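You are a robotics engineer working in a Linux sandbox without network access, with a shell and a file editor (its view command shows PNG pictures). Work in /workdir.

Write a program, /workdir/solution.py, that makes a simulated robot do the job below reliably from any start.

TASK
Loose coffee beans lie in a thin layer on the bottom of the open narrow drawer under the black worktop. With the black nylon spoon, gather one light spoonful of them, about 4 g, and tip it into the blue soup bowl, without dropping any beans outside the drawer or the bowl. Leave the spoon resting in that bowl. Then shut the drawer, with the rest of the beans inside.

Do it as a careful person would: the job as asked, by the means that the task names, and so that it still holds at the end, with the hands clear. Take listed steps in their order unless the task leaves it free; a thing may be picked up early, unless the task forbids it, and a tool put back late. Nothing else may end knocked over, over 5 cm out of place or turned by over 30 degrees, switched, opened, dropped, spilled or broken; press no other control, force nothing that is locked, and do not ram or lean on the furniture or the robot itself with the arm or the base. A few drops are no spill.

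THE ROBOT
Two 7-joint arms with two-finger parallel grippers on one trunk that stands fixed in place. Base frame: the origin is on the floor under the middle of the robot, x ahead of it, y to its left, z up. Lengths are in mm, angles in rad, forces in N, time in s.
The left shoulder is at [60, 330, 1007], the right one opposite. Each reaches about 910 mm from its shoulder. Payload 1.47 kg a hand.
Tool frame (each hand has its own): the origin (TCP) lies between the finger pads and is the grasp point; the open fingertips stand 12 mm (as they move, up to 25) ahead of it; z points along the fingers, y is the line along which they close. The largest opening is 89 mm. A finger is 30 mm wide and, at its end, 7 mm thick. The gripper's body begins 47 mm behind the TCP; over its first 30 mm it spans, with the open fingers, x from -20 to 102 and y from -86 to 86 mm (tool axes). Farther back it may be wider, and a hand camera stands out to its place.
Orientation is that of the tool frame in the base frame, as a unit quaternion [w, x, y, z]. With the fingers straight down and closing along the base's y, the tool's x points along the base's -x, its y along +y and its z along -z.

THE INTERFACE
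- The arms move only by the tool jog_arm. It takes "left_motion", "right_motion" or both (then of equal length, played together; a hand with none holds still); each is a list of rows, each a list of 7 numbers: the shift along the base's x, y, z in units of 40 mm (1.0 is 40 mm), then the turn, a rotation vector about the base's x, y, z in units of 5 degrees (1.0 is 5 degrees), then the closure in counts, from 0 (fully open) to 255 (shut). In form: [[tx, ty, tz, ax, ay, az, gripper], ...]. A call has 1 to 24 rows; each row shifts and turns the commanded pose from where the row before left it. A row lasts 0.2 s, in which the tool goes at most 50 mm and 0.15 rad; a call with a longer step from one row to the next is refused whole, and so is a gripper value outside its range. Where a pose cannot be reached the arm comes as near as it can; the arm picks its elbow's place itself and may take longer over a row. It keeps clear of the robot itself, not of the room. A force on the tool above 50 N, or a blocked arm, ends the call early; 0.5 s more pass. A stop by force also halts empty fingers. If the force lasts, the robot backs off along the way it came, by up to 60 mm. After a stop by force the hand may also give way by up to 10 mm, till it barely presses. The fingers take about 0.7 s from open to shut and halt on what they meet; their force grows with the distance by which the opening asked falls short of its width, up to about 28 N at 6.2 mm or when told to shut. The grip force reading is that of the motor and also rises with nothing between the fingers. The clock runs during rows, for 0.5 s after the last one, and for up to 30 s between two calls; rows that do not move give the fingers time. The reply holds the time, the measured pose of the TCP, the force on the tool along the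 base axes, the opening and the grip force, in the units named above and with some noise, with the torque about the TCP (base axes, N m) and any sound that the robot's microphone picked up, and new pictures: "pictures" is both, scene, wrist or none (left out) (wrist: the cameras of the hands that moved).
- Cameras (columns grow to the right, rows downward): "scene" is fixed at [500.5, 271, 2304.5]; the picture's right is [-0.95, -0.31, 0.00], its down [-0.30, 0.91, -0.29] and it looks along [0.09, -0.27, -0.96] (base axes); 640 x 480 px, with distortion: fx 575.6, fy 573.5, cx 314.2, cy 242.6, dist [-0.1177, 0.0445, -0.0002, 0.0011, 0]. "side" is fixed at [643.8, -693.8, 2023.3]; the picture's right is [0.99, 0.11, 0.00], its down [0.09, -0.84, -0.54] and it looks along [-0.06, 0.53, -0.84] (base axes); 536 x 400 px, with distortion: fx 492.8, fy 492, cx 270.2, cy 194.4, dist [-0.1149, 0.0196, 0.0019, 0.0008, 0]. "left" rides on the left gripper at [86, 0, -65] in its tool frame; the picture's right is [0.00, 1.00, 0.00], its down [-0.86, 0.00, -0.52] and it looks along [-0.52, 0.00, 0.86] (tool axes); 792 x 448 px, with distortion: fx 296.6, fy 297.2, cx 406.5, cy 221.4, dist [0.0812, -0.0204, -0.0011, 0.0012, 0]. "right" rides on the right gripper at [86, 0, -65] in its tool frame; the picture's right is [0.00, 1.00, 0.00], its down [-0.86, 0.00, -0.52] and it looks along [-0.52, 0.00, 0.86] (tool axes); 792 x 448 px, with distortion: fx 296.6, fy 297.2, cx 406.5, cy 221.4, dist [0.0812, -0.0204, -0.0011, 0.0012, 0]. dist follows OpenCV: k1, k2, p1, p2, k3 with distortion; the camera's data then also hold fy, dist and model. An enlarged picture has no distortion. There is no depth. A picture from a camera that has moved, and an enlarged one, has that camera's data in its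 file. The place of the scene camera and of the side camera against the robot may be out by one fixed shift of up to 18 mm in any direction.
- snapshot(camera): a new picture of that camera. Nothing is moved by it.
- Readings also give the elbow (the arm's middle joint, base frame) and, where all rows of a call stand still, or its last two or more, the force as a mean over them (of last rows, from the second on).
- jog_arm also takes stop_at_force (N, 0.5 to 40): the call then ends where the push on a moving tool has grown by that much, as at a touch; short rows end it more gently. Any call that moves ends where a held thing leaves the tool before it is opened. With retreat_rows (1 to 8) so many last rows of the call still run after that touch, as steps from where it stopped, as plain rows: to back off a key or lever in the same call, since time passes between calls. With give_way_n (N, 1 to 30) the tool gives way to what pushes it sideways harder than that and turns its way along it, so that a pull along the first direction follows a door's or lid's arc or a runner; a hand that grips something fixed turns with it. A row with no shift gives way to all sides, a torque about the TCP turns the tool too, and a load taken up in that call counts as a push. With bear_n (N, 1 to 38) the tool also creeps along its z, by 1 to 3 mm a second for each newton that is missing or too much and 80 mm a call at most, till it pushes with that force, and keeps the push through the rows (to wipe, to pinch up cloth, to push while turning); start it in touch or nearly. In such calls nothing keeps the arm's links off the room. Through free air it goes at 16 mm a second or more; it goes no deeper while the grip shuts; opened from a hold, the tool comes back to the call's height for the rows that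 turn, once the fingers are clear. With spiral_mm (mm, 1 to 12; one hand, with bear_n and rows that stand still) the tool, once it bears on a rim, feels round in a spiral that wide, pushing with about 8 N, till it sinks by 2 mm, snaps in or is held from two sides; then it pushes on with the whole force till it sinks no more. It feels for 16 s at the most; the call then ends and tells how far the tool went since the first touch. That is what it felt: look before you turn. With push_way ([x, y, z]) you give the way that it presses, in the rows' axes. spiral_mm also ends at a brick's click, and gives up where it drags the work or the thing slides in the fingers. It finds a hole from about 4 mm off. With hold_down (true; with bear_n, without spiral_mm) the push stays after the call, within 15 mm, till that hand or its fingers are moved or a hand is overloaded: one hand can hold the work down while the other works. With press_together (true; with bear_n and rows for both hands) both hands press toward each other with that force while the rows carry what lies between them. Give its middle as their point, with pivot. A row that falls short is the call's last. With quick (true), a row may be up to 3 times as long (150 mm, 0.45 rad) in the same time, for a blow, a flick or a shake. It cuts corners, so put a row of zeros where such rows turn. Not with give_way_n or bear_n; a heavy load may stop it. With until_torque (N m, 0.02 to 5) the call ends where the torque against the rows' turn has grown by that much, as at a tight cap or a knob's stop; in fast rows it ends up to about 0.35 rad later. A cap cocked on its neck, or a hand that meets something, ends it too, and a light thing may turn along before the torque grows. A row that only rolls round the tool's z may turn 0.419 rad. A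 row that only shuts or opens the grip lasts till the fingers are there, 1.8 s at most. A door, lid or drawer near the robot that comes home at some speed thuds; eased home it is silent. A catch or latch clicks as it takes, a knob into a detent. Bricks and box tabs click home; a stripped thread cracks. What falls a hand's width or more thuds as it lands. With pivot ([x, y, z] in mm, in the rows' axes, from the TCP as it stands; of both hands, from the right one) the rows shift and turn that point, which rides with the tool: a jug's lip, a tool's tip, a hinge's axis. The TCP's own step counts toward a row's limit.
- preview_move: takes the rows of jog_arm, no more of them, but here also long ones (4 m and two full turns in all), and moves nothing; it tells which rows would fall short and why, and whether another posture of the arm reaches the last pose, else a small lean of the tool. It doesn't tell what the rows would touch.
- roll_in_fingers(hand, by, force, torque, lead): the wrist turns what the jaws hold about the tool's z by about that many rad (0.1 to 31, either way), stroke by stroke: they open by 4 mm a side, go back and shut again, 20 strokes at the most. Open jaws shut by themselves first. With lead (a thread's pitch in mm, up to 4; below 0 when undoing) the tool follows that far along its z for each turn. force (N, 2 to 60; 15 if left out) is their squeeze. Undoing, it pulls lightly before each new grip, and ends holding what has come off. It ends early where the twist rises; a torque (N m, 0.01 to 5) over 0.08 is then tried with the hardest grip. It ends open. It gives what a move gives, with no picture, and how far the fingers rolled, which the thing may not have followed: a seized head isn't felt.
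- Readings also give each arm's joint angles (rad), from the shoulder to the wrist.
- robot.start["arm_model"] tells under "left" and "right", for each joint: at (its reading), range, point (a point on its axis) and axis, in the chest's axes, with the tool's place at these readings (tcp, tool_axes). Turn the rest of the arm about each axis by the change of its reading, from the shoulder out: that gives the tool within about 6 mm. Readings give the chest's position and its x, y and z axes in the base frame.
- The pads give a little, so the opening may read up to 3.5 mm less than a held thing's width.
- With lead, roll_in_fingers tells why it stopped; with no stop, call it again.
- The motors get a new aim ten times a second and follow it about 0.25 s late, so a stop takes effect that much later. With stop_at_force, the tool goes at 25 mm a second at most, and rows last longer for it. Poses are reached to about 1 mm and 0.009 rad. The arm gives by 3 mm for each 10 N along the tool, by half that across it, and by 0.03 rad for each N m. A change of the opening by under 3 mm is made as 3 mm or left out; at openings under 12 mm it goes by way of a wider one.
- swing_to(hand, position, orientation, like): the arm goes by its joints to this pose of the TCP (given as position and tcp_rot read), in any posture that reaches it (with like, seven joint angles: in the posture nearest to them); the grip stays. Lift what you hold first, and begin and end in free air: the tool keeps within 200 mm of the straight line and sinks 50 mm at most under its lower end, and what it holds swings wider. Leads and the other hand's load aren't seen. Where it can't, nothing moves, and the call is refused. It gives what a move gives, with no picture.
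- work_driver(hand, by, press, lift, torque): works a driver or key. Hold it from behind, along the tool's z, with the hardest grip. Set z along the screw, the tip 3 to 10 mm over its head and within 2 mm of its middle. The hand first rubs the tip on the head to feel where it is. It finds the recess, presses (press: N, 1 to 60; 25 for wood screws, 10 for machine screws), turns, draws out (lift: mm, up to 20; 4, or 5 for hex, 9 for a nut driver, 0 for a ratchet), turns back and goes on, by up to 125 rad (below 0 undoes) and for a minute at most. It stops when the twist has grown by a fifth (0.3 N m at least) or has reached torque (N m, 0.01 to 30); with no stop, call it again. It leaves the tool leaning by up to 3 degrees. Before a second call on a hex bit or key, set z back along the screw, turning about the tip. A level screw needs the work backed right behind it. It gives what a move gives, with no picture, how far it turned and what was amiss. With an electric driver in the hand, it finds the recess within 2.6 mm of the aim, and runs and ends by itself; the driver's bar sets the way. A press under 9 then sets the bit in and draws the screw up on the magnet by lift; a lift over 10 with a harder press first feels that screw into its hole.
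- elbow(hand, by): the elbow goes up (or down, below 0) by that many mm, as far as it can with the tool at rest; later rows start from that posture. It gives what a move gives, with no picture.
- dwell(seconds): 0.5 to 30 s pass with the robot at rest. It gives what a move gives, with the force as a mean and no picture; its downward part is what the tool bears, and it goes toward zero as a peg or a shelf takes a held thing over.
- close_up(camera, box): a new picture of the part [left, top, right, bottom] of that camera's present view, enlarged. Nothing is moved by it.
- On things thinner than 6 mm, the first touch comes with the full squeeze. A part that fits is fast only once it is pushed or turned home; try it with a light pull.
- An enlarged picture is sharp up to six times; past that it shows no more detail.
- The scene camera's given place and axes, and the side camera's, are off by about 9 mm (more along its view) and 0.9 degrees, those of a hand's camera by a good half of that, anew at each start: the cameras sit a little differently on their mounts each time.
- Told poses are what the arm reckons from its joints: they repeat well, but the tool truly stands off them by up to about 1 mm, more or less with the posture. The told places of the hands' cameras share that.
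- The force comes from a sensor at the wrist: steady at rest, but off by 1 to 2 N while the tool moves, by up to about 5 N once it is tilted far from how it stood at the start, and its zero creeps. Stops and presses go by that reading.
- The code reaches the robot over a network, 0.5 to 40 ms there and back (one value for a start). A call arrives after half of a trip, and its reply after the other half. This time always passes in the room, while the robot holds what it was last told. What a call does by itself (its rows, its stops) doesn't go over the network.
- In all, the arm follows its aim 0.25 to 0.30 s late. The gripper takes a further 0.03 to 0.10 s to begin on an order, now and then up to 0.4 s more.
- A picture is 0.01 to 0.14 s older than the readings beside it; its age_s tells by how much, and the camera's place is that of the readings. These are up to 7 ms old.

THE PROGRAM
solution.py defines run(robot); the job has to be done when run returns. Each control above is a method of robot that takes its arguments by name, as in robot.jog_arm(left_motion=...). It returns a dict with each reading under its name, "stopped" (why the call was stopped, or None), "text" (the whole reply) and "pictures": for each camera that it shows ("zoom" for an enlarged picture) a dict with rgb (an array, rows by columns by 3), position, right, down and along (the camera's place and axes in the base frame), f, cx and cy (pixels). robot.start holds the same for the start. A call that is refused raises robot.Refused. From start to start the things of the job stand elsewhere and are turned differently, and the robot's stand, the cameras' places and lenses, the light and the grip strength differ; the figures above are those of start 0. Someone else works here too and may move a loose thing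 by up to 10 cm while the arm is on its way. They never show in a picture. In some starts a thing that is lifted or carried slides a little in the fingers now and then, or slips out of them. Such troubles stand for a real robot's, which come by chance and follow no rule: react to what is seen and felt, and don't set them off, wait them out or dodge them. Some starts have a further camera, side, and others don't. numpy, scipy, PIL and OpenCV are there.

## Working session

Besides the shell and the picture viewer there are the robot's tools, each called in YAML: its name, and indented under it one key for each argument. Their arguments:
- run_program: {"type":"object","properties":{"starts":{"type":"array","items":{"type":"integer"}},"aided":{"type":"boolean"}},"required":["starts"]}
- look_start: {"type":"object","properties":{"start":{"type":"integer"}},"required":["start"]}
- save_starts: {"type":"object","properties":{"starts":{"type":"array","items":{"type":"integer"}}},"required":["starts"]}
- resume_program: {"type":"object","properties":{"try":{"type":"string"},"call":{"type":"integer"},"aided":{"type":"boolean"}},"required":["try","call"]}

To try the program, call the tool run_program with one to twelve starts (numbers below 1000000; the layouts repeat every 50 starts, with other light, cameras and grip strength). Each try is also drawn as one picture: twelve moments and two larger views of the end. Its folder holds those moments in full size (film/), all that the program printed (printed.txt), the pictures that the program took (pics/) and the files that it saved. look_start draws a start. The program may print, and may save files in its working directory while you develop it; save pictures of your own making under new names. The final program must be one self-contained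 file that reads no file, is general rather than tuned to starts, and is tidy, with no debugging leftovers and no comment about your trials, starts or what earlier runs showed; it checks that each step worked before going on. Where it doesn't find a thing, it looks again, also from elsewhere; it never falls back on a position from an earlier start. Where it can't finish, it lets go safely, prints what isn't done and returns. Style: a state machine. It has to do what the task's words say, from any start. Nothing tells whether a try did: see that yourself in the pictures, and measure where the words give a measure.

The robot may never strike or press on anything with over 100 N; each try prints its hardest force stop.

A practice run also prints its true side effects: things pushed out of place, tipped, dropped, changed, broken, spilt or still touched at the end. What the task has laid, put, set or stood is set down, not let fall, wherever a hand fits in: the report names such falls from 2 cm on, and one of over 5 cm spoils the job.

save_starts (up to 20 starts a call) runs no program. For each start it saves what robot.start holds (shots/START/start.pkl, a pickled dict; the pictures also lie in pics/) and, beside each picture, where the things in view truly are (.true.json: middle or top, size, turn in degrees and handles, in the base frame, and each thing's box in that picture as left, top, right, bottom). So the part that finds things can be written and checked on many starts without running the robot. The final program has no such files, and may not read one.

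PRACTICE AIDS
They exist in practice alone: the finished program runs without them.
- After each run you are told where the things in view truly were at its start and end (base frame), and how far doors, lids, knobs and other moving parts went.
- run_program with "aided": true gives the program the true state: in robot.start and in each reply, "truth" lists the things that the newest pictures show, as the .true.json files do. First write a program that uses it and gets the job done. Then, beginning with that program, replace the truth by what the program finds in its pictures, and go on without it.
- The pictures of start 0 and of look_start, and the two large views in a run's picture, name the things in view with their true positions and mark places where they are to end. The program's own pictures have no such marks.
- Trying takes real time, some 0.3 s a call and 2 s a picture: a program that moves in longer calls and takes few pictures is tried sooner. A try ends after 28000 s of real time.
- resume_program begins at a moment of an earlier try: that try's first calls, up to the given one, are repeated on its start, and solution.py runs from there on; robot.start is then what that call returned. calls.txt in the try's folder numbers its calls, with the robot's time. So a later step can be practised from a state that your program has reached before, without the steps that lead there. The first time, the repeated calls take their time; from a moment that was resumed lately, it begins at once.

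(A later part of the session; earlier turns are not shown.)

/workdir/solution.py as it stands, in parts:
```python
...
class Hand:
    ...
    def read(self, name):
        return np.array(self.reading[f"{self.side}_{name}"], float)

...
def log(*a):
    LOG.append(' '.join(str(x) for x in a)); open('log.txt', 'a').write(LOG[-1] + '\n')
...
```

```bash
cd /workdir && python3 - <<'E'
import glob,re,numpy as np
for r in sorted(glob.glob('runs/02[2-479]*')+glob.glob('runs/031*')+glob.glob('runs/039*')+glob.glob('runs/040*')):
    a=np.array(re.findall(r'slide (\S+) tip z (\S+) y (\S+) open (\S+)',open(r+'/log.txt').read()),float)
    if len(a) and (np.ptp(a,axis=0)>[1,3,2.5,.25]).any(): print(r,a.tolist())
E
python3 dev/build.py; awk 'length>120{print FILENAME": "FNR": "length}' solution.py; python3 - <<'E'
import ast,re,collections
s=open('/workdir/solution.py').read(); t=ast.parse(s)
words=collections.Counter(re.findall(r'[A-Za-z_]\w*',s))
names=set()
for n in ast.walk(t):
    if isinstance(n,(ast.FunctionDef,ast.ClassDef)): names.add(n.name)
    if isinstance(n,ast.Name) and isinstance(n.ctx,ast.Store): names.add(n.id)
    if isinstance(n,ast.Attribute) and isinstance(n.ctx,ast.Store): names.add(n.attr)
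    if isinstance(n,ast.arg): names.add(n.arg)
print('once:',[n for n in names if words[n]==1])
for f in ast.walk(t):
    if isinstance(f,ast.FunctionDef):
        st={n.id for n in ast.walk(f) if isinstance(n,ast.Name) and isinstance(n.ctx,ast.Store)}|{a.arg for a in f.args.args}
        ld={n.id for n in ast.walk(f) if isinstance(n,ast.Name) and isinstance(n.ctx,ast.Load)}
        if st-ld-{'_','self','cls'}: print(f.name,st-ld-{'_','self','cls'})
attrs_store={n.attr for n in ast.walk(t) if isinstance(n,ast.Attribute) and isinstance(n.ctx,ast.Store)}
attrs_load={n.attr for n in ast.walk(t) if isinstance(n,ast.Attribute) and isinstance(n.ctx,ast.Load)}
print('attr never read',attrs_store-attrs_load)
import builtins
g={}; exec(s,g)
for f in ast.walk(t):
    if isinstance(f,ast.Name) and isinstance(f.ctx,ast.Load) and f.id not in names and f.id not in g and not hasattr(builtins,f.id): print('undefined',f.id,f.lineno)
selfattrs={n.attr for n in ast.walk(t) if isinstance(n,ast.Attribute) and isinstance(n.value,ast.Name) and n.value.id=='self'}
print('undefined attrs',selfattrs-names)
E
grep -n "#" solution.py | cut -c1-150
```

```text
runs/022_start109 [[-0.0, -1.4, 0.2, 11.5], [-0.0, -1.4, -1.2, 11.5], [-0.0, -1.4, -1.2, 11.5], [-0.0, -1.4, -1.2, 11.5], [-0.0, -1.4, -1.2, 11.5], [-0.1, 3.4, 0.0, 11.5]]
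runs/022_start110 [[-0.0, -0.0, 0.8, 12.7], [-0.0, -0.5, 0.8, 12.7], [-0.0, -0.5, 0.8, 12.7], [-0.0, -0.5, 0.8, 12.7], [-0.0, -0.5, 0.8, 12.7], [-0.1, 3.9, -0.0, 12.7]]
runs/022_start111 [[-0.0, -1.4, -0.7, 12.6], [-0.0, -1.9, 0.1, 12.6], [-0.0, -1.9, 0.1, 11.8], [-0.0, -1.9, 0.1, 11.8], [-0.0, -1.9, 0.1, 11.8], [-0.0, -1.9, 0.1, 11.8], [-0.0, -0.5, -0.9, 11.8]]
runs/023_start102 [[-0.0, -1.0, 1.2, 12.7], [-0.0, -1.9, 0.2, 12.7], [-0.0, -1.9, 0.2, 12.7], [-0.0, -1.9, 0.2, 12.7], [-0.0, -1.9, 0.2, 12.7], [-0.1, 1.4, 1.1, 12.7]]
runs/023_start103 [[-0.0, -2.4, -0.7, 12.9], [-0.0, -1.0, -0.5, 12.9], [-0.0, -1.0, -0.5, 12.9], [-0.0, -1.0, -0.5, 12.9], [-0.0, 1.4, 0.6, 12.9]]
runs/023_start104 [[-0.0, -0.0, 0.4, 12.9], [-0.0, -1.0, -0.4, 12.9], [-0.0, -1.0, -0.4, 12.9], [-0.0, -1.0, -0.4, 12.9], [-0.0, 2.4, -0.7, 12.9]]
runs/023_start117 [[-0.0, -0.5, 1.4, 13.0], [-0.0, 0.5, 1.9, 13.0], [-0.0, 0.5, 1.9, 13.0], [-0.0, 0.5, 1.9, 13.0], [-0.1, 3.9, 1.7, 13.0]]
runs/023_start118 [[-0.0, -1.4, -1.4, 12.6], [-0.0, -1.0, -1.6, 12.6], [-0.0, -1.0, -1.6, 12.6], [-0.0, -1.0, -1.6, 12.6], [-0.1, 2.9, 0.5, 12.6]]
runs/024_start153 [[-0.0, -0.5, 0.2, 12.9], [-0.0, 0.0, -0.8, 12.9], [-0.0, 0.0, -0.8, 12.9], [-0.0, 0.0, -0.8, 12.9], [-0.1, 3.9, 1.6, 12.9]]
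runs/024_start156 [[-0.0, -0.0, 0.1, 12.9], [-0.0, -0.5, -0.5, 12.9], [-0.0, -0.5, -0.5, 12.9], [-0.0, -0.5, -0.5, 12.9], [-0.0, 2.9, 0.2, 12.9]]
runs/024_start162 [[-0.0, -1.9, 0.6, 12.8], [-0.0, -1.4, 0.3, 12.8], [-0.0, -1.4, 0.3, 12.8], [-0.0, -1.4, 0.3, 12.8], [-0.0, -1.4, 0.3, 12.8], [-0.0, -1.4, 0.3, 12.8], [-0.0, -1.4, 0.3, 12.8], [-0.0, 1.9, -0.1, 12.8]]
runs/024_start164 [[-0.0, -1.0, -0.1, 12.8], [-0.0, 0.5, 0.2, 12.8], [-0.0, 0.5, 0.2, 12.8], [-0.0, 0.5, 0.2, 12.8], [-0.0, 0.5, 0.2, 12.8], [-0.0, 0.5, 0.2, 12.8], [-0.0, 0.5, 0.2, 12.8], [-0.0, 0.5, 0.2, 12.8], [-0.0, 2.4, 0.5, 12.8]]
runs/027_start23 [[-0.0, -1.4, 0.4, 12.7], [-0.0, 0.5, -0.8, 12.7], [-0.0, 0.5, -0.8, 12.7], [-0.0, 0.5, -0.8, 12.7], [-0.0, 0.5, -0.8, 12.7], [-0.0, 1.9, -0.1, 12.7]]
runs/027_start25 [[-0.0, -1.4, -0.2, 12.7], [-0.0, -1.0, -1.7, 12.7], [-0.0, -1.0, -1.7, 12.7], [-0.0, -1.0, -1.7, 12.7], [-0.0, 1.9, -0.3, 12.7]]
runs/027_start26 [[-0.0, -0.0, 0.2, 12.8], [-0.0, -0.0, 0.3, 12.8], [-0.0, -0.0, 0.3, 12.8], [-0.0, -0.0, 0.3, 12.8], [-0.1, 3.4, 0.9, 12.8]]
runs/027_start29 [[-0.0, 0.5, 0.4, 12.7], [-0.0, -1.4, 1.8, 12.7], [-0.0, -1.4, 1.8, 12.7], [-0.0, -1.4, 1.8, 12.7], [-0.0, -1.4, 1.8, 12.7], [-0.0, 1.9, 0.1, 12.7]]
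runs/029_start215 [[-0.0, -1.4, 1.3, 12.7], [-0.0, -1.4, 1.3, 12.7], [-0.0, -1.4, 1.3, 12.7], [-0.0, -1.4, 1.3, 12.7], [-0.0, 2.4, 1.4, 12.7]]
runs/031_start30 [[-0.0, -0.0, 0.2, 12.9], [-0.0, -0.5, 0.1, 12.9], [-0.0, -0.5, 0.1, 12.9], [-0.0, -0.5, 0.1, 12.9], [-0.1, 3.9, 0.8, 12.9]]
runs/031_start31 [[-0.0, -0.5, -0.9, 12.9], [-0.0, -0.5, -1.1, 12.9], [-0.0, -0.5, -1.1, 12.9], [-0.0, -0.5, -1.1, 12.9], [-0.0, -0.5, -1.1, 12.9], [-0.1, 2.9, 0.7, 12.9]]
runs/031_start33 [[-0.0, 0.5, 1.6, 12.9], [-0.0, -0.5, 0.8, 12.9], [-0.0, -0.5, 0.8, 12.9], [-0.0, -0.5, 0.8, 12.9], [-0.0, 3.4, 1.1, 12.9]]
runs/031_start70 [[-0.0, -1.4, 0.4, 12.9], [-0.0, -1.0, 0.6, 12.9], [-0.0, -1.0, 0.6, 12.9], [-0.0, -1.0, 0.6, 12.9], [-0.0, 1.9, 0.8, 12.9]]
runs/040_start322 [[-0.0, 0.5, 0.2, 12.8], [-0.0, 0.5, -0.4, 12.8], [-0.0, 0.5, -0.4, 12.8], [-0.0, 0.5, -0.4, 12.8], [-0.2, 5.8, 2.3, 12.8]]
runs/040_start323 [[-0.0, 0.5, -0.4, 12.8], [-0.0, 1.0, -1.0, 12.8], [-0.0, 1.0, -1.0, 12.8], [-0.0, 1.0, -1.0, 12.8], [-0.0, 1.0, -1.0, 12.8], [-0.0, 1.0, -1.0, 12.8], [-0.0, 1.0, -1.0, 12.8], [-0.1, 3.9, -1.0, 12.8]]
1459 lines
solution.py: 880: 122
once: ['__call__', '__matmul__', 'BOWL_BOTTOM_Z']
attr never read set()
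undefined reason 946
undefined attrs set()
18:WANTED_AREA = 1720.0        # square mm within the outline of a heap of this weight, as the hand's camera sees it
20:# The kitchen's frame has its origin on the floor under the worktop's front edge, on
21:# the drawer's middle line; x points into the cabinet and y to the left.
27:PANEL_DEPTH = 32.0          # from the drawer's inner front to the face of its panel
28:USUAL_OPENING = 370.0       # of the drawer's inner front from the edge, where the search for the edge begins
35:# The spoon's frame has its origin at the dish's tip, level with the rim; x points from
36:# the handle towards the tip.
42:PEN_FROM_TIP = 138.0        # where the fingers hold the handle for scooping
44:CARRY_PITCH = 4.0           # beans run off the dish's rear when it leans back
50:FINGER_CORNER = np.array([-15.0, 0.0, 25.0])    # of the shut fingertips, away from the camera
234:    wood = np.log(np.clip(red - blue, 0, 45) + 15)      # alike in light and shade
414:    whole: float = 0.0      # for the worse of its dish and handle
415:    visible: float = 0.0    # for the part that is in view
576:        self.mount = None       # how the camera truly sits against its told pose, once that is measured
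681:    # The tall things at the back and the stove, in the kitchen's frame. Each stands round a line:
682:    # x and y of its one end, x and y of its other end, its radius and its top.
758:    SLACK = 4.0     # the part of the arc before the fingertips meet the spoon
783:    NOT_READY = 2000.0      # the cost of a place from which the spoon has to be moved once more
910:    LAY_STYLES = ((24, 133), (22, 133), (20, 131), (18, 128), (16, 124), (13, 118), (9, 112))   # pitch, length inside
911:    PUSH_STYLES = ((65, -22, 30), (75, -45, 38), (80, -65, 48), (65, -10, 20), (65, 20, 20))    # y, twist and lean
919:        self.scooper = None     # the planner of the hand that is to scoop
921:        self.views = []         # the newest views of the worktop
922:        self.spoon = None       # its pose where it was last seen lying
923:        self.held = None        # the tool's pose in the frame of the spoon, while that is held
924:        self.tried = []         # grips that did not work
926:        self.stroke = 16.0      # how far the spoon is pushed along the drawer's bottom
929:        self.shed_pitch = 0.0   # the steepest that the heap on the spoon has been tilted
951:    # ---- moving and looking
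1033:    # ---- finding things
1111:    # ---- picking up the spoon
1235:    # ---- the beans
1357:    # ---- the drawer
1406:    # ---- when something goes wrong
```

```bash
cd /workdir && grep -n "BOWL_BOTTOM_Z" -r src dev/*.py | head; grep -n "fine = self.can_come" src/g_room.py; awk 'length>120{print FILENAME": "FNR}' src/*.py; wc -l src/*.py
```

```text
src/a_geometry.py:33:BOWL_BOTTOM_Z = WORKTOP_Z + 6.0
216:        fine = self.can_come([spoon @ grip.before for grip in grips], Grip.opening) & (free | [not g.skew for g in grips])
src/g_room.py: 216
  121 src/a_geometry.py
   84 src/b_view.py
   59 src/c_drawer.py
   50 src/d_calib.py
  196 src/e_things.py
  154 src/f_arm.py
  240 src/g_room.py
  555 src/j_job.py
 1459 total
```

```bash
cd /workdir && cat src/a_geometry.py src/b_view.py src/c_drawer.py src/d_calib.py
```

```text
"""Spoon about 4 g of coffee beans from the open drawer into the blue bowl, leave the
spoon in the bowl and shut the drawer.

One hand works at a time, and its camera does the measuring. The hand that reaches into
the drawer holds the spoon; the other helps only with what that one cannot reach.
Lengths are in mm and angles in degrees, except for joint angles.
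"""
import itertools
from collections import Counter
from typing import NamedTuple

import cv2
import numpy as np
from scipy.optimize import least_squares
from scipy.spatial.transform import Rotation

WANTED_GRAMS = 4.0
WANTED_AREA = 1720.0        # square mm within the outline of a heap of this weight, as the hand's camera sees it

# The kitchen's frame has its origin on the floor under the worktop's front edge, on
# the drawer's middle line; x points into the cabinet and y to the left.
WORKTOP_Z = 915.0
DRAWER_HALF_WIDTH = 97.0
DRAWER_WALL_Z = 827.0
DRAWER_FLOOR_Z = 735.0
BEANS_Z = 745.0
PANEL_DEPTH = 32.0          # from the drawer's inner front to the face of its panel
USUAL_OPENING = 370.0       # of the drawer's inner front from the edge, where the search for the edge begins
PANEL_SHUT_X = 18.0

BOWL_RADIUS = 79.5
BOWL_RIM_Z = WORKTOP_Z + 56.0
BOWL_BOTTOM_Z = WORKTOP_Z + 6.0

# The spoon's frame has its origin at the dish's tip, level with the rim; x points from
# the handle towards the tip.
SPOON_LENGTH = 200.0
SPOON_HEIGHT = 8.0
DISH_LENGTH = 75.0
DISH_WIDTH = 50.0
DISH_MIDDLE = np.array([-DISH_LENGTH / 2, 0.0, 0.0])
PEN_FROM_TIP = 138.0        # where the fingers hold the handle for scooping
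CARRY_Z = WORKTOP_Z + 92.0
CARRY_PITCH = 4.0           # beans run off the dish's rear when it leans back
SCOOP_PITCH = 28.0
SCOOP_SPOTS = ((-165, 32), (-165, -32), (-100, 32), (-100, -32))

CAMERA_PLACE = np.array([86.0, 0.0, -65.0])
CAMERA_AXES = np.array([[0, 1, 0], [-0.8558, 0, -0.5173], [-0.5173, 0, 0.8558]])
FINGER_CORNER = np.array([-15.0, 0.0, 25.0])    # of the shut fingertips, away from the camera
FINGERTIP_GAP = 0.6
FULL_OPENING = 89.0
X, Y, Z = np.eye(3)


class Trouble(Exception):
    """A step that cannot be finished."""


class SpoonLost(Exception):
    """The spoon has left the fingers."""


def unit(v):
    v = np.asarray(v, float)
    return v / np.linalg.norm(v, axis=-1, keepdims=True)


def turn(axis, degrees):
    return cv2.Rodrigues(np.radians(degrees) * np.asarray(axis, float))[0]


def heading(v):
    return float(np.degrees(np.arctan2(v[1], v[0])))


def wrap(degrees):
    return (degrees + 180.0) % 360.0 - 180.0


def grid(xs, ys, zs):
    """All points with these coordinates, as an array [x, y, z, 3] without unit axes."""
    return np.stack(np.meshgrid(xs, ys, zs, indexing="ij"), -1).astype(float).squeeze()


class Pose:
    """A rigid frame; pose @ other chains frames and pose(points) carries points out of it."""

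    def __init__(self, p=(0, 0, 0), r=np.eye(3)):
        self.p = np.array(p, float)
        self.r = np.array(r, float)

    @classmethod
    def at(cls, p, yaw, pitch=0.0, roll=0.0):
        return cls(p, turn(Z, yaw) @ turn(Y, pitch) @ turn(X, roll))

    @property
    def yaw(self):
        return heading(self.r[:, 0])

    def __matmul__(self, other):
        return Pose(self(other.p), self.r @ other.r)

    def __call__(self, points):
        return np.asarray(points, float) @ self.r.T + self.p

    def inverse(self):
        return Pose(-self.p @ self.r, self.r.T)

    def shifted(self, by):
        return Pose(self.p + by, self.r)

    def step_to(self, other):
        """The shift and the rotation vector (rad) that lead to the other pose."""
        return other.p - self.p, Rotation.from_matrix(other.r @ self.r.T).as_rotvec()

    def towards(self, other, share):
        shift, spin = self.step_to(other)
        return Pose(self.p + share * shift, Rotation.from_rotvec(share * spin).as_matrix() @ self.r)


class View:
    """A picture with its camera. With a tool pose and opening, the fingers are masked."""

    def __init__(self, picture, tool=None, opening=0.0):
        self.rgb = np.asarray(picture["rgb"], np.float32)
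        axes = np.array([picture["right"], picture["down"], picture["along"]], float)
        self.camera = Pose(picture["position"], Rotation.from_matrix(axes.T).as_matrix())
        self.focal = np.array([picture["f"], picture.get("fy", picture["f"])])
        self.middle = np.array([picture["cx"], picture["cy"]])
        self.dist = np.array(picture.get("dist", np.zeros(5)), float)
        self.tool = tool
        self.free = np.ones(self.rgb.shape[:2], np.float32)
        if tool is not None:
            for side in (-1, 1):
                tip = grid([-19, 19], side * (opening / 2 + np.array([-4, 12])), [28 - opening / 7])
                root = grid([-22, 22], side * (opening / 2 + np.array([-12, 48])), [-52])
                corners = self.pixels(tool(np.vstack([tip, root]).reshape(-1, 3)))
                cv2.fillConvexPoly(self.free, cv2.convexHull(corners.astype(np.int32)), 0)

    def pixels(self, points):
        local = self.camera.inverse()(points)
        flat = np.clip(local[..., :2] / np.maximum(local[..., 2:], 1.0), -1.6, 1.6)
        x, y = flat[..., 0], flat[..., 1]
        k1, k2, p1, p2, k3 = self.dist
        r2 = x * x + y * y
        radial = 1 + r2 * (k1 + r2 * (k2 + r2 * k3))
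        bent = np.stack([x * radial + 2 * p1 * x * y + p2 * (r2 + 2 * x * x),
                         y * radial + 2 * p2 * x * y + p1 * (r2 + 2 * y * y)], -1)
        return bent * self.focal + self.middle

    def sample(self, image, points):
        """The image's values at a 2-D array of points, and which of these are in view."""
        where = self.pixels(points).astype(np.float32)
        values = cv2.remap(image, where, None, cv2.INTER_LINEAR, borderMode=cv2.BORDER_REPLICATE)
        return values, cv2.remap(self.free, where, None, cv2.INTER_LINEAR) > 0.99

    def brightness(self):
        return np.log(self.rgb.mean(2) + 12.0)


def best_match(features, template, yaws):
    """Slides the template, turned by each yaw, over the features [x, y, channel].

    Returns the best score for each place and the yaw that gives it."""
    best = np.full(features.shape[:2], -np.inf, np.float32)
    best_yaw = np.zeros_like(best)
    for yaw in yaws:
        kernel = template(yaw).astype(np.float32)
        pad = kernel.shape[0] // 2
        padded = cv2.copyMakeBorder(features, pad, pad, pad, pad, cv2.BORDER_CONSTANT)
        score = cv2.matchTemplate(padded, kernel, cv2.TM_CCORR)
        best_yaw[score > best] = yaw
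        best = np.maximum(best, score)
    return best, best_yaw


def peak(score):
    return np.unravel_index(np.argmax(score), score.shape)


def find_edges(view, image, points, normals, reach, least):
    """Where the image rises most steeply along each normal, as offsets; NaN for no edge."""
    offsets = np.linspace(-reach, reach, 81)
    values, seen = view.sample(image, points[:, None] + offsets[:, None] * np.reshape(normals, (-1, 1, 3)))
    values = cv2.GaussianBlur(values, (0, 1), 40 * 1.2 / reach)
    slope = np.gradient(values, offsets, axis=1) * seen
    steepest = slope.argmax(1)
    inside = cv2.erode(seen.astype(np.uint8), np.ones((1, 7)), borderValue=0)[np.arange(len(seen)), steepest]
    return np.where((inside > 0) & (slope.max(1) > least), offsets[steepest], np.nan)


def robust_line(xs, ys):
    """Value at 0, slope and the number of points within 2 mm, of the line through most points."""
    xs, ys = xs[np.isfinite(ys)], ys[np.isfinite(ys)]
    if len(xs) < 6:
        return 0.0, 0.0, 0
    i, j = np.triu_indices(len(xs), 2)
    slopes = (ys[j] - ys[i]) / (xs[j] - xs[i])
    misses = np.abs(ys - ys[i, None] - slopes[:, None] * (xs - xs[i, None]))
    near = misses[np.minimum(misses, 2.0).sum(1).argmin()] < 2.0
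    slope, value = np.polyfit(xs[near], ys[near], 1)
    return value, slope, int(near.sum())


def spot_drawer(view):
    """A rough frame at the drawer's inner front: a dark strip with wood on three sides."""
    cell = 8.0
    points = grid(np.arange(-150, 1000, cell), np.arange(-700, 700, cell), [DRAWER_WALL_Z - 15])
    rgb, seen = view.sample(cv2.GaussianBlur(view.rgb, (0, 0), 1.2), points)
    red, green, blue = np.moveaxis(rgb + 4, 2, 0)
    dark = np.clip((60 - np.maximum(green, 1.2 * (red - blue))) / 25, 0, 1)
    wood = np.clip((red / blue - 1.35) / 0.4, 0, 1) * (1 - dark)
    features = (np.dstack([dark, wood]) * seen[..., None]).astype(np.float32)
    cells = grid(np.arange(-45, 46) * cell, np.arange(-45, 46) * cell, [0])

    def template(yaw):
        along, across = np.moveaxis(cells @ turn(Z, yaw), 2, 0)[:2]
        across = np.abs(across)
        inside = (along > 25) & (along < 330) & (across < 72)
        walls = (along > 0) & (along < 310) & (across > 92) & (across < 120)
        front = (along > -36) & (along < -4) & (across < 110)
        rim = 0.4 * walls / walls.sum() + 0.2 * front / front.sum()
        return np.dstack([0.4 * inside / inside.sum() - 0.5 * rim, rim - 0.4 * inside / inside.sum()])

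    score, yaws = best_match(features, template, np.arange(-90, 91, 3))
    at = peak(score)
    return Pose.at(points[at] * [1, 1, 0], yaws[at]), float(score[at])


def measure_drawer(view, rough):
    """The exact frame at the drawer's inner front, from where the beans meet the wood, or None."""
    red, _, blue = cv2.split(cv2.GaussianBlur(view.rgb, (0, 0), 1.0))
    wood = np.log(np.clip(red - blue, 0, 45) + 15)      # alike in light and shade
    frame = rough
    for reach in (50.0, 14.0):
        xs = np.arange(30.0, 320.0, 8.0)
        sides = []
        for side in (1, -1):
            line = frame(grid(xs, [side * DRAWER_HALF_WIDTH], [BEANS_Z]))
            sides.append(robust_line(xs, side * find_edges(view, wood, line, side * frame.r[:, 1], reach, 0.03)))
        ys = np.arange(-80.0, 81.0, 5.0)
        line = frame(grid([0], ys, [BEANS_Z]))
        front = robust_line(ys, -find_edges(view, wood, line, -frame.r[:, 0], reach, 0.03))
        (left, left_slope, left_count), (right, right_slope, right_count) = sides
        if min(left_count, right_count, front[2]) < 10 or abs(left - right) > 30:
            return None
        frame = frame @ Pose.at([front[0], (left + right) / 2, 0], np.degrees((left_slope + right_slope) / 2))
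    return frame


def measure_worktop(views, drawer):
    """The kitchen's frame, from the worktop's edge in views from above it, or None."""
    ys = np.arange(160.0, 760.0, 10.0)
    found = []
    for view in views:
        line = drawer(grid([USUAL_OPENING], ys, [WORKTOP_Z]))
        offsets = -find_edges(view, view.brightness(), line, -drawer.r[:, 0], 40.0, 0.08)
        value, slope, count = robust_line(ys, offsets)
        if count >= 8 and abs(slope) < 0.03:
            found.append(value + slope * ys[np.abs(offsets - value - slope * ys) < 2].mean())
    return drawer @ Pose(X * (USUAL_OPENING + np.median(found))) if found else None


def worktop_matches(first, second, kitchen):
    """Pairs of rays, in each camera's own axes, that meet the same speckles of the worktop."""
    cell, half, reach = 1.25, 20, 13
    points = kitchen(grid(np.arange(10, 480, cell), np.arange(-140, 800, cell), [WORKTOP_Z]))
    images, usable = [], True
    for view in (first, second):
        light = view.brightness()
        image, seen = view.sample(light, points)
        images.append(image - cv2.GaussianBlur(image, (0, 0), 5))
        usable &= seen & (image < np.median(image[seen]) + 0.7 if seen.any() else False)
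    usable = cv2.blur(usable.astype(np.float32), (2 * half + 1,) * 2) > 0.98
    wide = half + reach
    pairs = []
    for i, j in itertools.product(*(range(wide, size - wide, 24) for size in usable.shape)):
        if not usable[i, j]:
            continue
        score = cv2.matchTemplate(images[1][i - wide:i + wide + 1, j - wide:j + wide + 1],
                                  images[0][i - half:i + half + 1, j - half:j + half + 1], cv2.TM_CCOEFF_NORMED)
        a, b = peak(score)
        if score[a, b] > 0.55 and 0 < a < 2 * reach and 0 < b < 2 * reach:
            shift = [a - reach + summit(score[a - 1:a + 2, b]), b - reach + summit(score[a, b - 1:b + 2]), 0]
            pairs.append([first.camera.inverse()(points[i, j]),
                          second.camera.inverse()(points[i, j] + cell * kitchen.r @ shift)])
    return np.reshape(pairs, (-1, 2, 3))


def summit(three):
    low, middle, high = three
    return 0.5 * (high - low) / max(2 * middle - low - high, 1e-9)


def calibrate(views, kitchen):
    """How the hand's camera truly sits on its mount, so that these views of the worktop agree."""
    matches = [(a, b, worktop_matches(a, b, kitchen)) for a, b in itertools.combinations(views, 2)]

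    def mount(values):
        return Pose(values[:3], turn(values[3:], 1.0))

    def on_worktop(camera, rays):
        rays = rays @ camera.r.T
        return camera.p[:2] + rays[:, :2] * (WORKTOP_Z - camera.p[2]) / rays[:, 2:]

    def misfit(values):
        gaps = [on_worktop(a.camera @ mount(values), rays[:, 0]) - on_worktop(b.camera @ mount(values), rays[:, 1])
                for a, b, rays in matches]
        return np.concatenate([0.3 * np.vstack(gaps).ravel(), values[:3] / 8, values[3:] / 0.8])

    return mount(least_squares(misfit, np.zeros(6), loss="soft_l1", f_scale=0.3).x)
```

```bash
cd /workdir && cat src/e_things.py src/f_arm.py
```

```text
def find_bowl(view, kitchen):
    """The middle of the bowl's rim, or None."""
    cell = 4.0
    points = kitchen(grid(np.arange(-100, 500, cell), np.arange(-260, 600, cell), [BOWL_RIM_Z]))
    red, green, blue = np.moveaxis(cv2.GaussianBlur(view.rgb, (0, 0), 1.0) + 10, 2, 0)
    blueness = np.clip(np.log(blue / red), 0, 0.45) * np.clip((green / red - 1.0) / 0.08, 0, 1)
    blueness = (blueness * np.clip((blue - red) / 20, 0, 1)).astype(np.float32)
    values, seen = view.sample(blueness, points)
    radius = np.linalg.norm(grid(np.arange(-27, 28), np.arange(-27, 28), [0]), axis=2) * cell - BOWL_RADIUS
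    inner, outer = (radius > -26) & (radius < -4), (radius > 6) & (radius < 26)
    score, _ = best_match(values * seen, lambda yaw: inner / inner.sum() - 0.7 * outer / outer.sum(), [0])
    if score.max() < 0.08:
        return None
    middle = points[peak(score)]
    angles = np.radians(np.arange(0, 360, 4))
    outward = np.column_stack([np.cos(angles), np.sin(angles), 0 * angles])
    for reach in (16.0, 8.0):
        offsets = -find_edges(view, blueness, middle + BOWL_RADIUS * outward, -outward, reach, 0.02)
        lower_wall_shows = outward @ (view.camera.p - middle) > BOWL_RADIUS + 0.45 * (view.camera.p[2] - BOWL_RIM_Z)
        found = np.isfinite(offsets) & ~lower_wall_shows
        if found.sum() < 40:
            return None
        fit = least_squares(lambda v: outward[found, :2] @ v[:2] + v[2] - offsets[found], np.zeros(3), loss="cauchy")
        middle = middle + [fit.x[0], fit.x[1], 0]
    return middle if (np.abs(fit.fun) < 2.0).sum() >= 36 and abs(fit.x[2]) < 6 else None


def spoon_outline(spacing):
    """Points on the outline of the dish, which has sixteen sides, and of the handle, with their normals."""
    angles = np.linspace(-np.pi, np.pi, 17)
    corners = DISH_MIDDLE + np.column_stack([DISH_LENGTH * np.cos(angles), DISH_WIDTH * np.sin(angles), 0 * angles]) / 2
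    shares, which = np.modf(np.linspace(0.1, 15.9, int(190 / spacing)))
    sides = np.diff(corners, axis=0)[which.astype(int)]
    dish = corners[which.astype(int)] + shares[:, None] * sides
    xs = -np.arange(DISH_LENGTH + 4, SPOON_LENGTH - 1, spacing)
    flanks = [np.column_stack([xs, side * handle_width(-xs) / 2, 0 * xs]) for side in (1, -1)]
    end = grid([-SPOON_LENGTH], np.arange(-6, 6.1, spacing / 2), [0])
    handle_normals = np.repeat([Y, -Y, -X], [len(xs), len(xs), len(end)], axis=0)
    return (dish, unit(np.cross(sides, Z))), (np.vstack(flanks + [end]), handle_normals)


def handle_width(from_tip):
    return np.interp(from_tip, [DISH_LENGTH, SPOON_LENGTH], [8.0, 16.5])


def edge_field(light, seen):
    """Edges as two channels that hold twice their angle, each of strength 1 at most."""
    gx, gy = np.gradient(light)
    strength = gx * gx + gy * gy
    scale = seen / (strength + max(np.median(strength[seen]), 1e-6))
    return np.dstack([(gx * gx - gy * gy) * scale, 2 * gx * gy * scale]).astype(np.float32)


def doubled(normals):
    return np.stack([normals[..., 0] ** 2 - normals[..., 1] ** 2, 2 * normals[..., 0] * normals[..., 1]], -1)


def spot_spoon(view, kitchen, height, area):
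    """The likeliest poses of a spoon that lies flat at this height, with its middle in the area."""
    cell, margin = 2.0, 54
    (near, far), (right, left) = np.array(area) + [-cell * margin, cell * margin]
    points = grid(np.arange(near, far, cell), np.arange(right, left, cell), [height])
    light, seen = view.sample(cv2.GaussianBlur(view.brightness(), (0, 0), 0.8), kitchen(points))
    if not seen.any():
        return []
    features = np.dstack([edge_field(light, seen), busyness(view, kitchen(points))])
    outline = spoon_outline(cell)

    def template(yaw):
        kernel = np.zeros((2 * margin + 1, 2 * margin + 1, 3))
        place = Pose.at([0, 0, 0], yaw) @ Pose(X * SPOON_LENGTH / 2)
        for part, normals in outline:
            i, j = np.rint(place(part) / cell).astype(int).T[:2] + margin
            np.add.at(kernel[..., :2], (i, j), doubled(normals @ place.r.T) / (2 * len(part)))
        i, j = np.rint(place(grid(np.arange(-194, -8, cell), [0], [0])) / cell).astype(int).T[:2] + margin
        kernel[i, j, 2] = -0.5 / len(i)
        return kernel

    score, yaws = (m[margin:-margin, margin:-margin] for m in best_match(features, template, range(0, 360, 3)))
    poses = []
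    for _ in range(3):
        i, j = peak(score)
        poses.append(kitchen @ Pose.at(points[i + margin, j + margin], yaws[i, j]) @ Pose(X * SPOON_LENGTH / 2))
        score[max(i - 10, 0):i + 11, max(j - 10, 0):j + 11] = -9
    return poses


def busyness(view, points):
    """From 0 where the picture is as grey and dim as the spoon to 1 where it is coloured or white."""
    rgb, seen = view.sample(cv2.GaussianBlur(view.rgb, (0, 0), 1.0), points)
    tint = np.log(rgb + 12)
    tint -= np.median(tint[seen], 0)
    return (np.clip((np.ptp(tint, axis=2) - 0.15) / 0.2, 0, 1) * seen).astype(np.float32)


class Fit(NamedTuple):
    """A pose of the spoon and how well the picture's edges agree with it, from 0 to 1."""

    pose: Pose
    whole: float = 0.0      # for the worse of its dish and handle
    visible: float = 0.0    # for the part that is in view


def fit_spoon(view, rough, moves, steps=(1.0, 0.25)):
    """Refines the spoon's pose along three moves, each a function from an amount to a pose."""
    outline = spoon_outline(2.5)
    sizes = np.array([[len(part)] for part, _ in outline])
    distance = np.linalg.norm(rough(-X * DISH_LENGTH) - view.camera.p)
    around = view.sample(view.free, rough(grid(np.arange(-220, 21, 4), np.arange(-44, 45, 4), [0])))[1]
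    if around.mean() < 0.25:
        return Fit(rough)
    near = np.zeros(view.free.shape, np.uint8)
    corners = view.pixels(rough(grid([-250, 50], [-70, 70], [0]).reshape(-1, 3)))
    cv2.fillConvexPoly(near, cv2.convexHull(corners.astype(np.int32)), 1)
    best = Fit(rough)
    for step in steps:
        blur = max(0.8, max(0.5, 0.7 * step) * view.focal[0] / distance)
        light = cv2.GaussianBlur(view.brightness(), (0, 0), blur)
        edges = np.dstack([edge_field(light, view.free * near > 0), view.free])
        options = [[move(step * k) for k in range(-5, 6)] for move in moves]
        trials = [best.pose @ a @ b @ c for a, b, c in itertools.product(*options)]
        places = np.array([trial.p for trial in trials])[:, None]
        spins = np.array([trial.r.T for trial in trials])
        agreement, seen = np.zeros((2, 2, len(trials)))
        for k, (part, normals) in enumerate(outline):
            where = view.pixels(part @ spins + places)
            along = unit(view.pixels((part + np.cross(Z, normals)) @ spins + places) - where + 1e-9)
            values = cv2.remap(edges, where.astype(np.float32), None, cv2.INTER_LINEAR)
            agreement[k], seen[k] = (values[..., :2] * doubled(along * [1, -1])).sum((1, 2)), values[..., 2].sum(1)
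        whole = (agreement / np.maximum(seen, 0.7 * sizes)).min(0)
        visible = agreement.sum(0) / np.maximum(seen.sum(0), 0.35 * sizes.sum())
        choice = visible.argmax()
        best = Fit(trials[choice], whole[choice], visible[choice])
    return best


def turned_about(point, axis, degrees):
    return Pose(point) @ Pose(r=turn(axis, degrees)) @ Pose(-point)


LYING_MOVES = (lambda k: Pose(1.5 * k * X), lambda k: Pose(1.5 * k * Y),
               lambda k: turned_about(-X * SPOON_LENGTH / 2, Z, 0.8 * k))
HELD_MOVES = (lambda k: Pose(1.5 * k * X), lambda k: turned_about(-X * PEN_FROM_TIP, Y, 0.8 * k),
              lambda k: turned_about(-X * PEN_FROM_TIP, Z, 0.5 * k))


def fit_held_spoon(view, expected, loaded):
    """The pose of the spoon in the fingers. A slide is believed only where it is plain, and so is a
    tilt while beans hide the tip."""
    steps = (0.6, 0.2) if loaded else (1.0, 0.25)
    tilted = fit_spoon(view, expected, (lambda k: Pose(0.3 * k * Y),) + HELD_MOVES[1:], steps)
    slid = max((fit_spoon(view, expected, HELD_MOVES, steps) for steps in ((1.5, 0.4), (3.0, 1.0, 0.25))),
               key=lambda fit: fit.visible)
    if slid.visible > max(tilted.visible + 0.17, 0.5):
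        return slid.pose
    return tilted.pose if tilted.visible > 0.55 and not loaded else expected


def find_spoon(view, kitchen, height, area):
    """The best fit of a lying spoon in this view."""
    fits = [fit_spoon(view, rough, LYING_MOVES) for rough in spot_spoon(view, kitchen, height, area)]
    return max(fits, key=lambda fit: fit.whole, default=Fit(kitchen))


def handle_on_rim(view, bowl):
    """Whether something black, the spoon's handle, breaks the blue ring of the bowl's upper wall."""
    ring = bowl + np.array([np.outer(range(60, 78, 2), turn(Z, angle)[0]) for angle in range(0, 360, 2)])
    rgb, seen = view.sample(cv2.GaussianBlur(view.rgb, (0, 0), 1.0), ring)
    blue = (rgb[..., 2] - 0.8 * rgb[..., 0]).mean(1)[seen.all(1)]
    return len(blue) > len(ring) / 2 and blue.min() < 0.2 * np.median(blue)


def bean_areas(view, spoon):
    """The area (square mm) within the outline of the heap on the held spoon, and that of beans on its dish.

    Beans are redder than the dish and the worktop, and less yellow than wood."""
    cell = 0.5
    rgb = cv2.GaussianBlur(view.rgb, (0, 0), 1.0) + 6
    grey = np.median(view.sample(rgb, spoon(grid(range(-68, -48), range(-10, 11), [0])))[0], (0, 1))
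    points = grid(np.arange(-85, 50, cell), np.arange(-60, 60, cell), [0])
    dish = np.linalg.norm((points - DISH_MIDDLE) / [DISH_LENGTH, DISH_WIDTH, 1], axis=2) < 0.44
    near_tip = (np.linalg.norm(points + 8 * X, axis=2) < 44) & (points[..., 0] > -30)
    tint, seen = view.sample(np.log(rgb / grey), spoon(points))
    red, green, blue = np.moveaxis(tint, 2, 0)
    redness = np.clip(red - green, -0.02, 0.3) * ((green - blue < 0.2) & seen & (dish | near_tip))
    redness = cv2.GaussianBlur(redness, (0, 0), 1.2)
    beans = (redness > 0.4 * max(np.percentile(redness, 97.5), 0.14)).astype(np.uint8)
    speck, gap = (cv2.getStructuringElement(cv2.MORPH_ELLIPSE, (size, size)) for size in (7, 41))
    beans = cv2.morphologyEx(beans, cv2.MORPH_OPEN, speck)
    return cv2.morphologyEx(beans, cv2.MORPH_CLOSE, gap).sum() * cell ** 2, beans[dish].sum() * cell ** 2


def heap_grams(area):
    return WANTED_GRAMS * (area / WANTED_AREA) ** 1.5


class Kinematics:
    """One arm's joints, for many postures at a time."""

    RELAXED = np.array([0.0, 0.3, 0.0, 1.3, 0.0, 0.8, 0.0])
    STRETCHED_ELBOW = 0.65
    STIFFNESS = np.array([0.02, 0.06, 0.2, 0.0, 0.1, 0.02, 0.02])

    def __init__(self, start, side):
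        model = start["arm_model"][side]
        chest = Pose(start["chest position"], np.transpose(start["chest axes"]))
        self.zero = np.array(model["at"])
        self.low, self.high = np.transpose(model["range"]) + [[0.2], [-0.2]]
        self.points = chest(model["point"])
        self.axes = unit(model["axis"]) @ chest.r.T
        self.tool = chest @ Pose(model["tcp"], Rotation.from_matrix(np.transpose(model["tool_axes"])).as_matrix())
        self.shoulder = self.points[0]

    def forward(self, joints):
        """The tool's places and axes, and each joint's point and axis."""
        spin, shift = np.tile(np.eye(3), (len(joints), 1, 1)), np.zeros((len(joints), 3))
        points, axes = [], []
        for point, axis, angles in zip(self.points, self.axes, (joints - self.zero).T):
            points.append(spin @ point + shift)
            axes.append(spin @ axis)
            spin = spin @ Rotation.from_rotvec(angles[:, None] * axis).as_matrix()
            shift = points[-1] - spin @ point
        return spin @ self.tool.p + shift, spin @ self.tool.r, np.stack(points, 1), np.stack(axes, 1)

    def poses(self, joints):
        return [Pose(p, r) for p, r in zip(*self.forward(joints)[:2])]

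    def solve(self, poses, seed=None, rounds=45):
        """Joint angles for each pose, and which poses are reached with some room to spare."""
        places, spins = np.array([pose.p for pose in poses]), np.array([pose.r for pose in poses])
        if seed is None:
            wrists = places - 270 * spins[:, :, 2] - self.shoulder
            seed = np.tile(self.RELAXED, (len(poses), 1))
            seed[:, 0] = np.arctan2(wrists[:, 1], wrists[:, 0]) * self.axes[0, 2]
        joints = np.broadcast_to(seed, (len(poses), 7))
        for left in range(rounds, -1, -1):
            place, spin, points, axes = self.forward(joints)
            error = np.hstack([(places - place) / 300, Rotation.from_matrix(spins @ spin.swapaxes(1, 2)).as_rotvec()])
            size = np.linalg.norm(error, axis=1)
            columns = np.concatenate([np.cross(axes, place[:, None] - points) / 300, axes], 2)
            damping = (1e-4 + 0.02 * np.minimum(size, 1))[:, None, None] * np.eye(6)
            inverse = columns @ np.linalg.inv(columns.swapaxes(1, 2) @ columns + damping)
            relax = (self.RELAXED - joints) * self.STIFFNESS * (left > 8)
            step = relax + np.einsum("nij,nj->ni", inverse, error - np.einsum("nij,ni->nj", columns, relax))
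            step /= np.maximum(2 * np.abs(step).max(1, keepdims=True), 1)
            joints = np.clip(joints + step, self.low, self.high)
        return joints, (size < 0.003) & (joints[:, 3] > self.STRETCHED_ELBOW)


class Hand:
    """Moves one hand and keeps track of the pose that it was last told."""

    ROW_SECONDS = 0.2
    MOST_ROWS = 24

    def __init__(self, robot, side):
        self.robot, self.side = robot, side
        self.reading = robot.start
        self.arm = Kinematics(robot.start, side)
        self.aim = self.pose
        self.closure = 0
        self.mount = None       # how the camera truly sits against its told pose, once that is measured
        outward = 1 if side == "left" else -1
        self.parking = Pose(self.arm.shoulder + [220, outward * 210, 260], turn(Z, outward * 60) @ self.aim.r)
        self.parking_joints = self.arm.solve([self.parking], self.read("joint angles"))[0][0]

    def read(self, name):
        return np.array(self.reading[f"{self.side}_{name}"], float)

    @property
    def pose(self):
        return Pose(self.read("position"), Rotation.from_quat(np.roll(self.read("tcp_rot"), -1)).as_matrix())

    @property
    def opening(self):
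        return float(self.read("opening"))

    def rows(self, poses):
        steps = [a.step_to(b) for a, b in zip([self.aim] + poses, poses)]
        return [[*(shift / 40).tolist(), *(np.degrees(spin) / 5).tolist(), self.closure] for shift, spin in steps]

    def can_follow(self, poses):
        reply = self.robot.preview_move(**{f"{self.side}_motion": self.rows(poses)})
        return "would fall short" not in reply["text"]

    def follow(self, poses, **options):
        """Plays one row for each pose. Returns why it was stopped, or None."""
        for first in range(0, len(poses), self.MOST_ROWS):
            part = poses[first:first + self.MOST_ROWS]
            self.reading = self.robot.jog_arm(**{f"{self.side}_motion": self.rows(part)}, **options)
            shift, spin = self.pose.step_to(part[-1])
            short = np.linalg.norm(shift) > 8 or np.linalg.norm(spin) > 0.06
            if self.reading["stopped"] or short:
                self.aim = self.pose
                return self.reading["stopped"] or "the arm fell short"
            self.aim = part[-1]
        return None

    def move(self, goal, speed=130.0, spin=26.0, about=Pose()):
        """Eases to the goal; the origin of `about`, a frame on the tool, goes in a straight line."""
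        start, goal, back = self.aim @ about, goal @ about, about.inverse()
        angle = np.linalg.norm(start.step_to(goal)[1])
        length = np.linalg.norm(goal.p - start.p) + angle * np.linalg.norm(about.p)
        rows = max(length / speed, np.degrees(angle) / spin) / self.ROW_SECONDS + 1
        legs = int(np.ceil(rows / self.MOST_ROWS))
        shares = np.linspace(0, 1, int(np.ceil(rows / legs)) + 1)[1:]
        for leg in range(legs):
            stopped = self.follow([start.towards(goal, (leg + u * u * (3 - 2 * u)) / legs) @ back for u in shares])
            if stopped:
                return stopped
        return None

    def feel(self, way, force, step=5.0):
        """Goes slowly along this vector. Returns whether something stopped it with this force."""
        shares = np.linspace(0, 1, int(np.ceil(np.linalg.norm(way) / step)) + 1)[1:]
        return self.follow([self.aim.shifted(share * way) for share in shares], stop_at_force=force) is not None

    def swing(self, goal, joints):
        self.reading = self.robot.swing_to(hand=self.side, position=goal.p.tolist(), like=joints.tolist(),
                                           orientation=np.roll(Rotation.from_matrix(goal.r).as_quat(), 1).tolist())
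        self.aim = self.pose if self.reading["stopped"] else goal
        return self.reading["stopped"]

    def order_opening(self, opening):
        """The fingers go to this opening during the next move."""
        self.closure = int(round(255 * (1 - opening / FULL_OPENING)))

    def set_opening(self, opening):
        self.order_opening(opening)
        self.follow([self.aim])

    def shut_gently(self):
        closures = [*range(self.closure, 255, 18)[1:], 255, 255]
        self.reading = self.robot.jog_arm(**{f"{self.side}_motion": [[0] * 6 + [closure] for closure in closures]})
        self.closure = 255

    def wait(self, seconds=0.5):
        self.reading = self.robot.dwell(seconds=seconds)

    def look(self, box=None):
        """A view from the hand's camera, enlarged to the box if one is given."""
        if box is None:
            picture = self.robot.snapshot(camera=self.side)["pictures"][self.side]
        else:
            picture = self.robot.close_up(camera=self.side, box=[int(edge) for edge in box])["pictures"]["zoom"]
        view = View(picture, self.pose, self.opening)
        view.camera = view.camera @ (self.mount or Pose())
        return view
```

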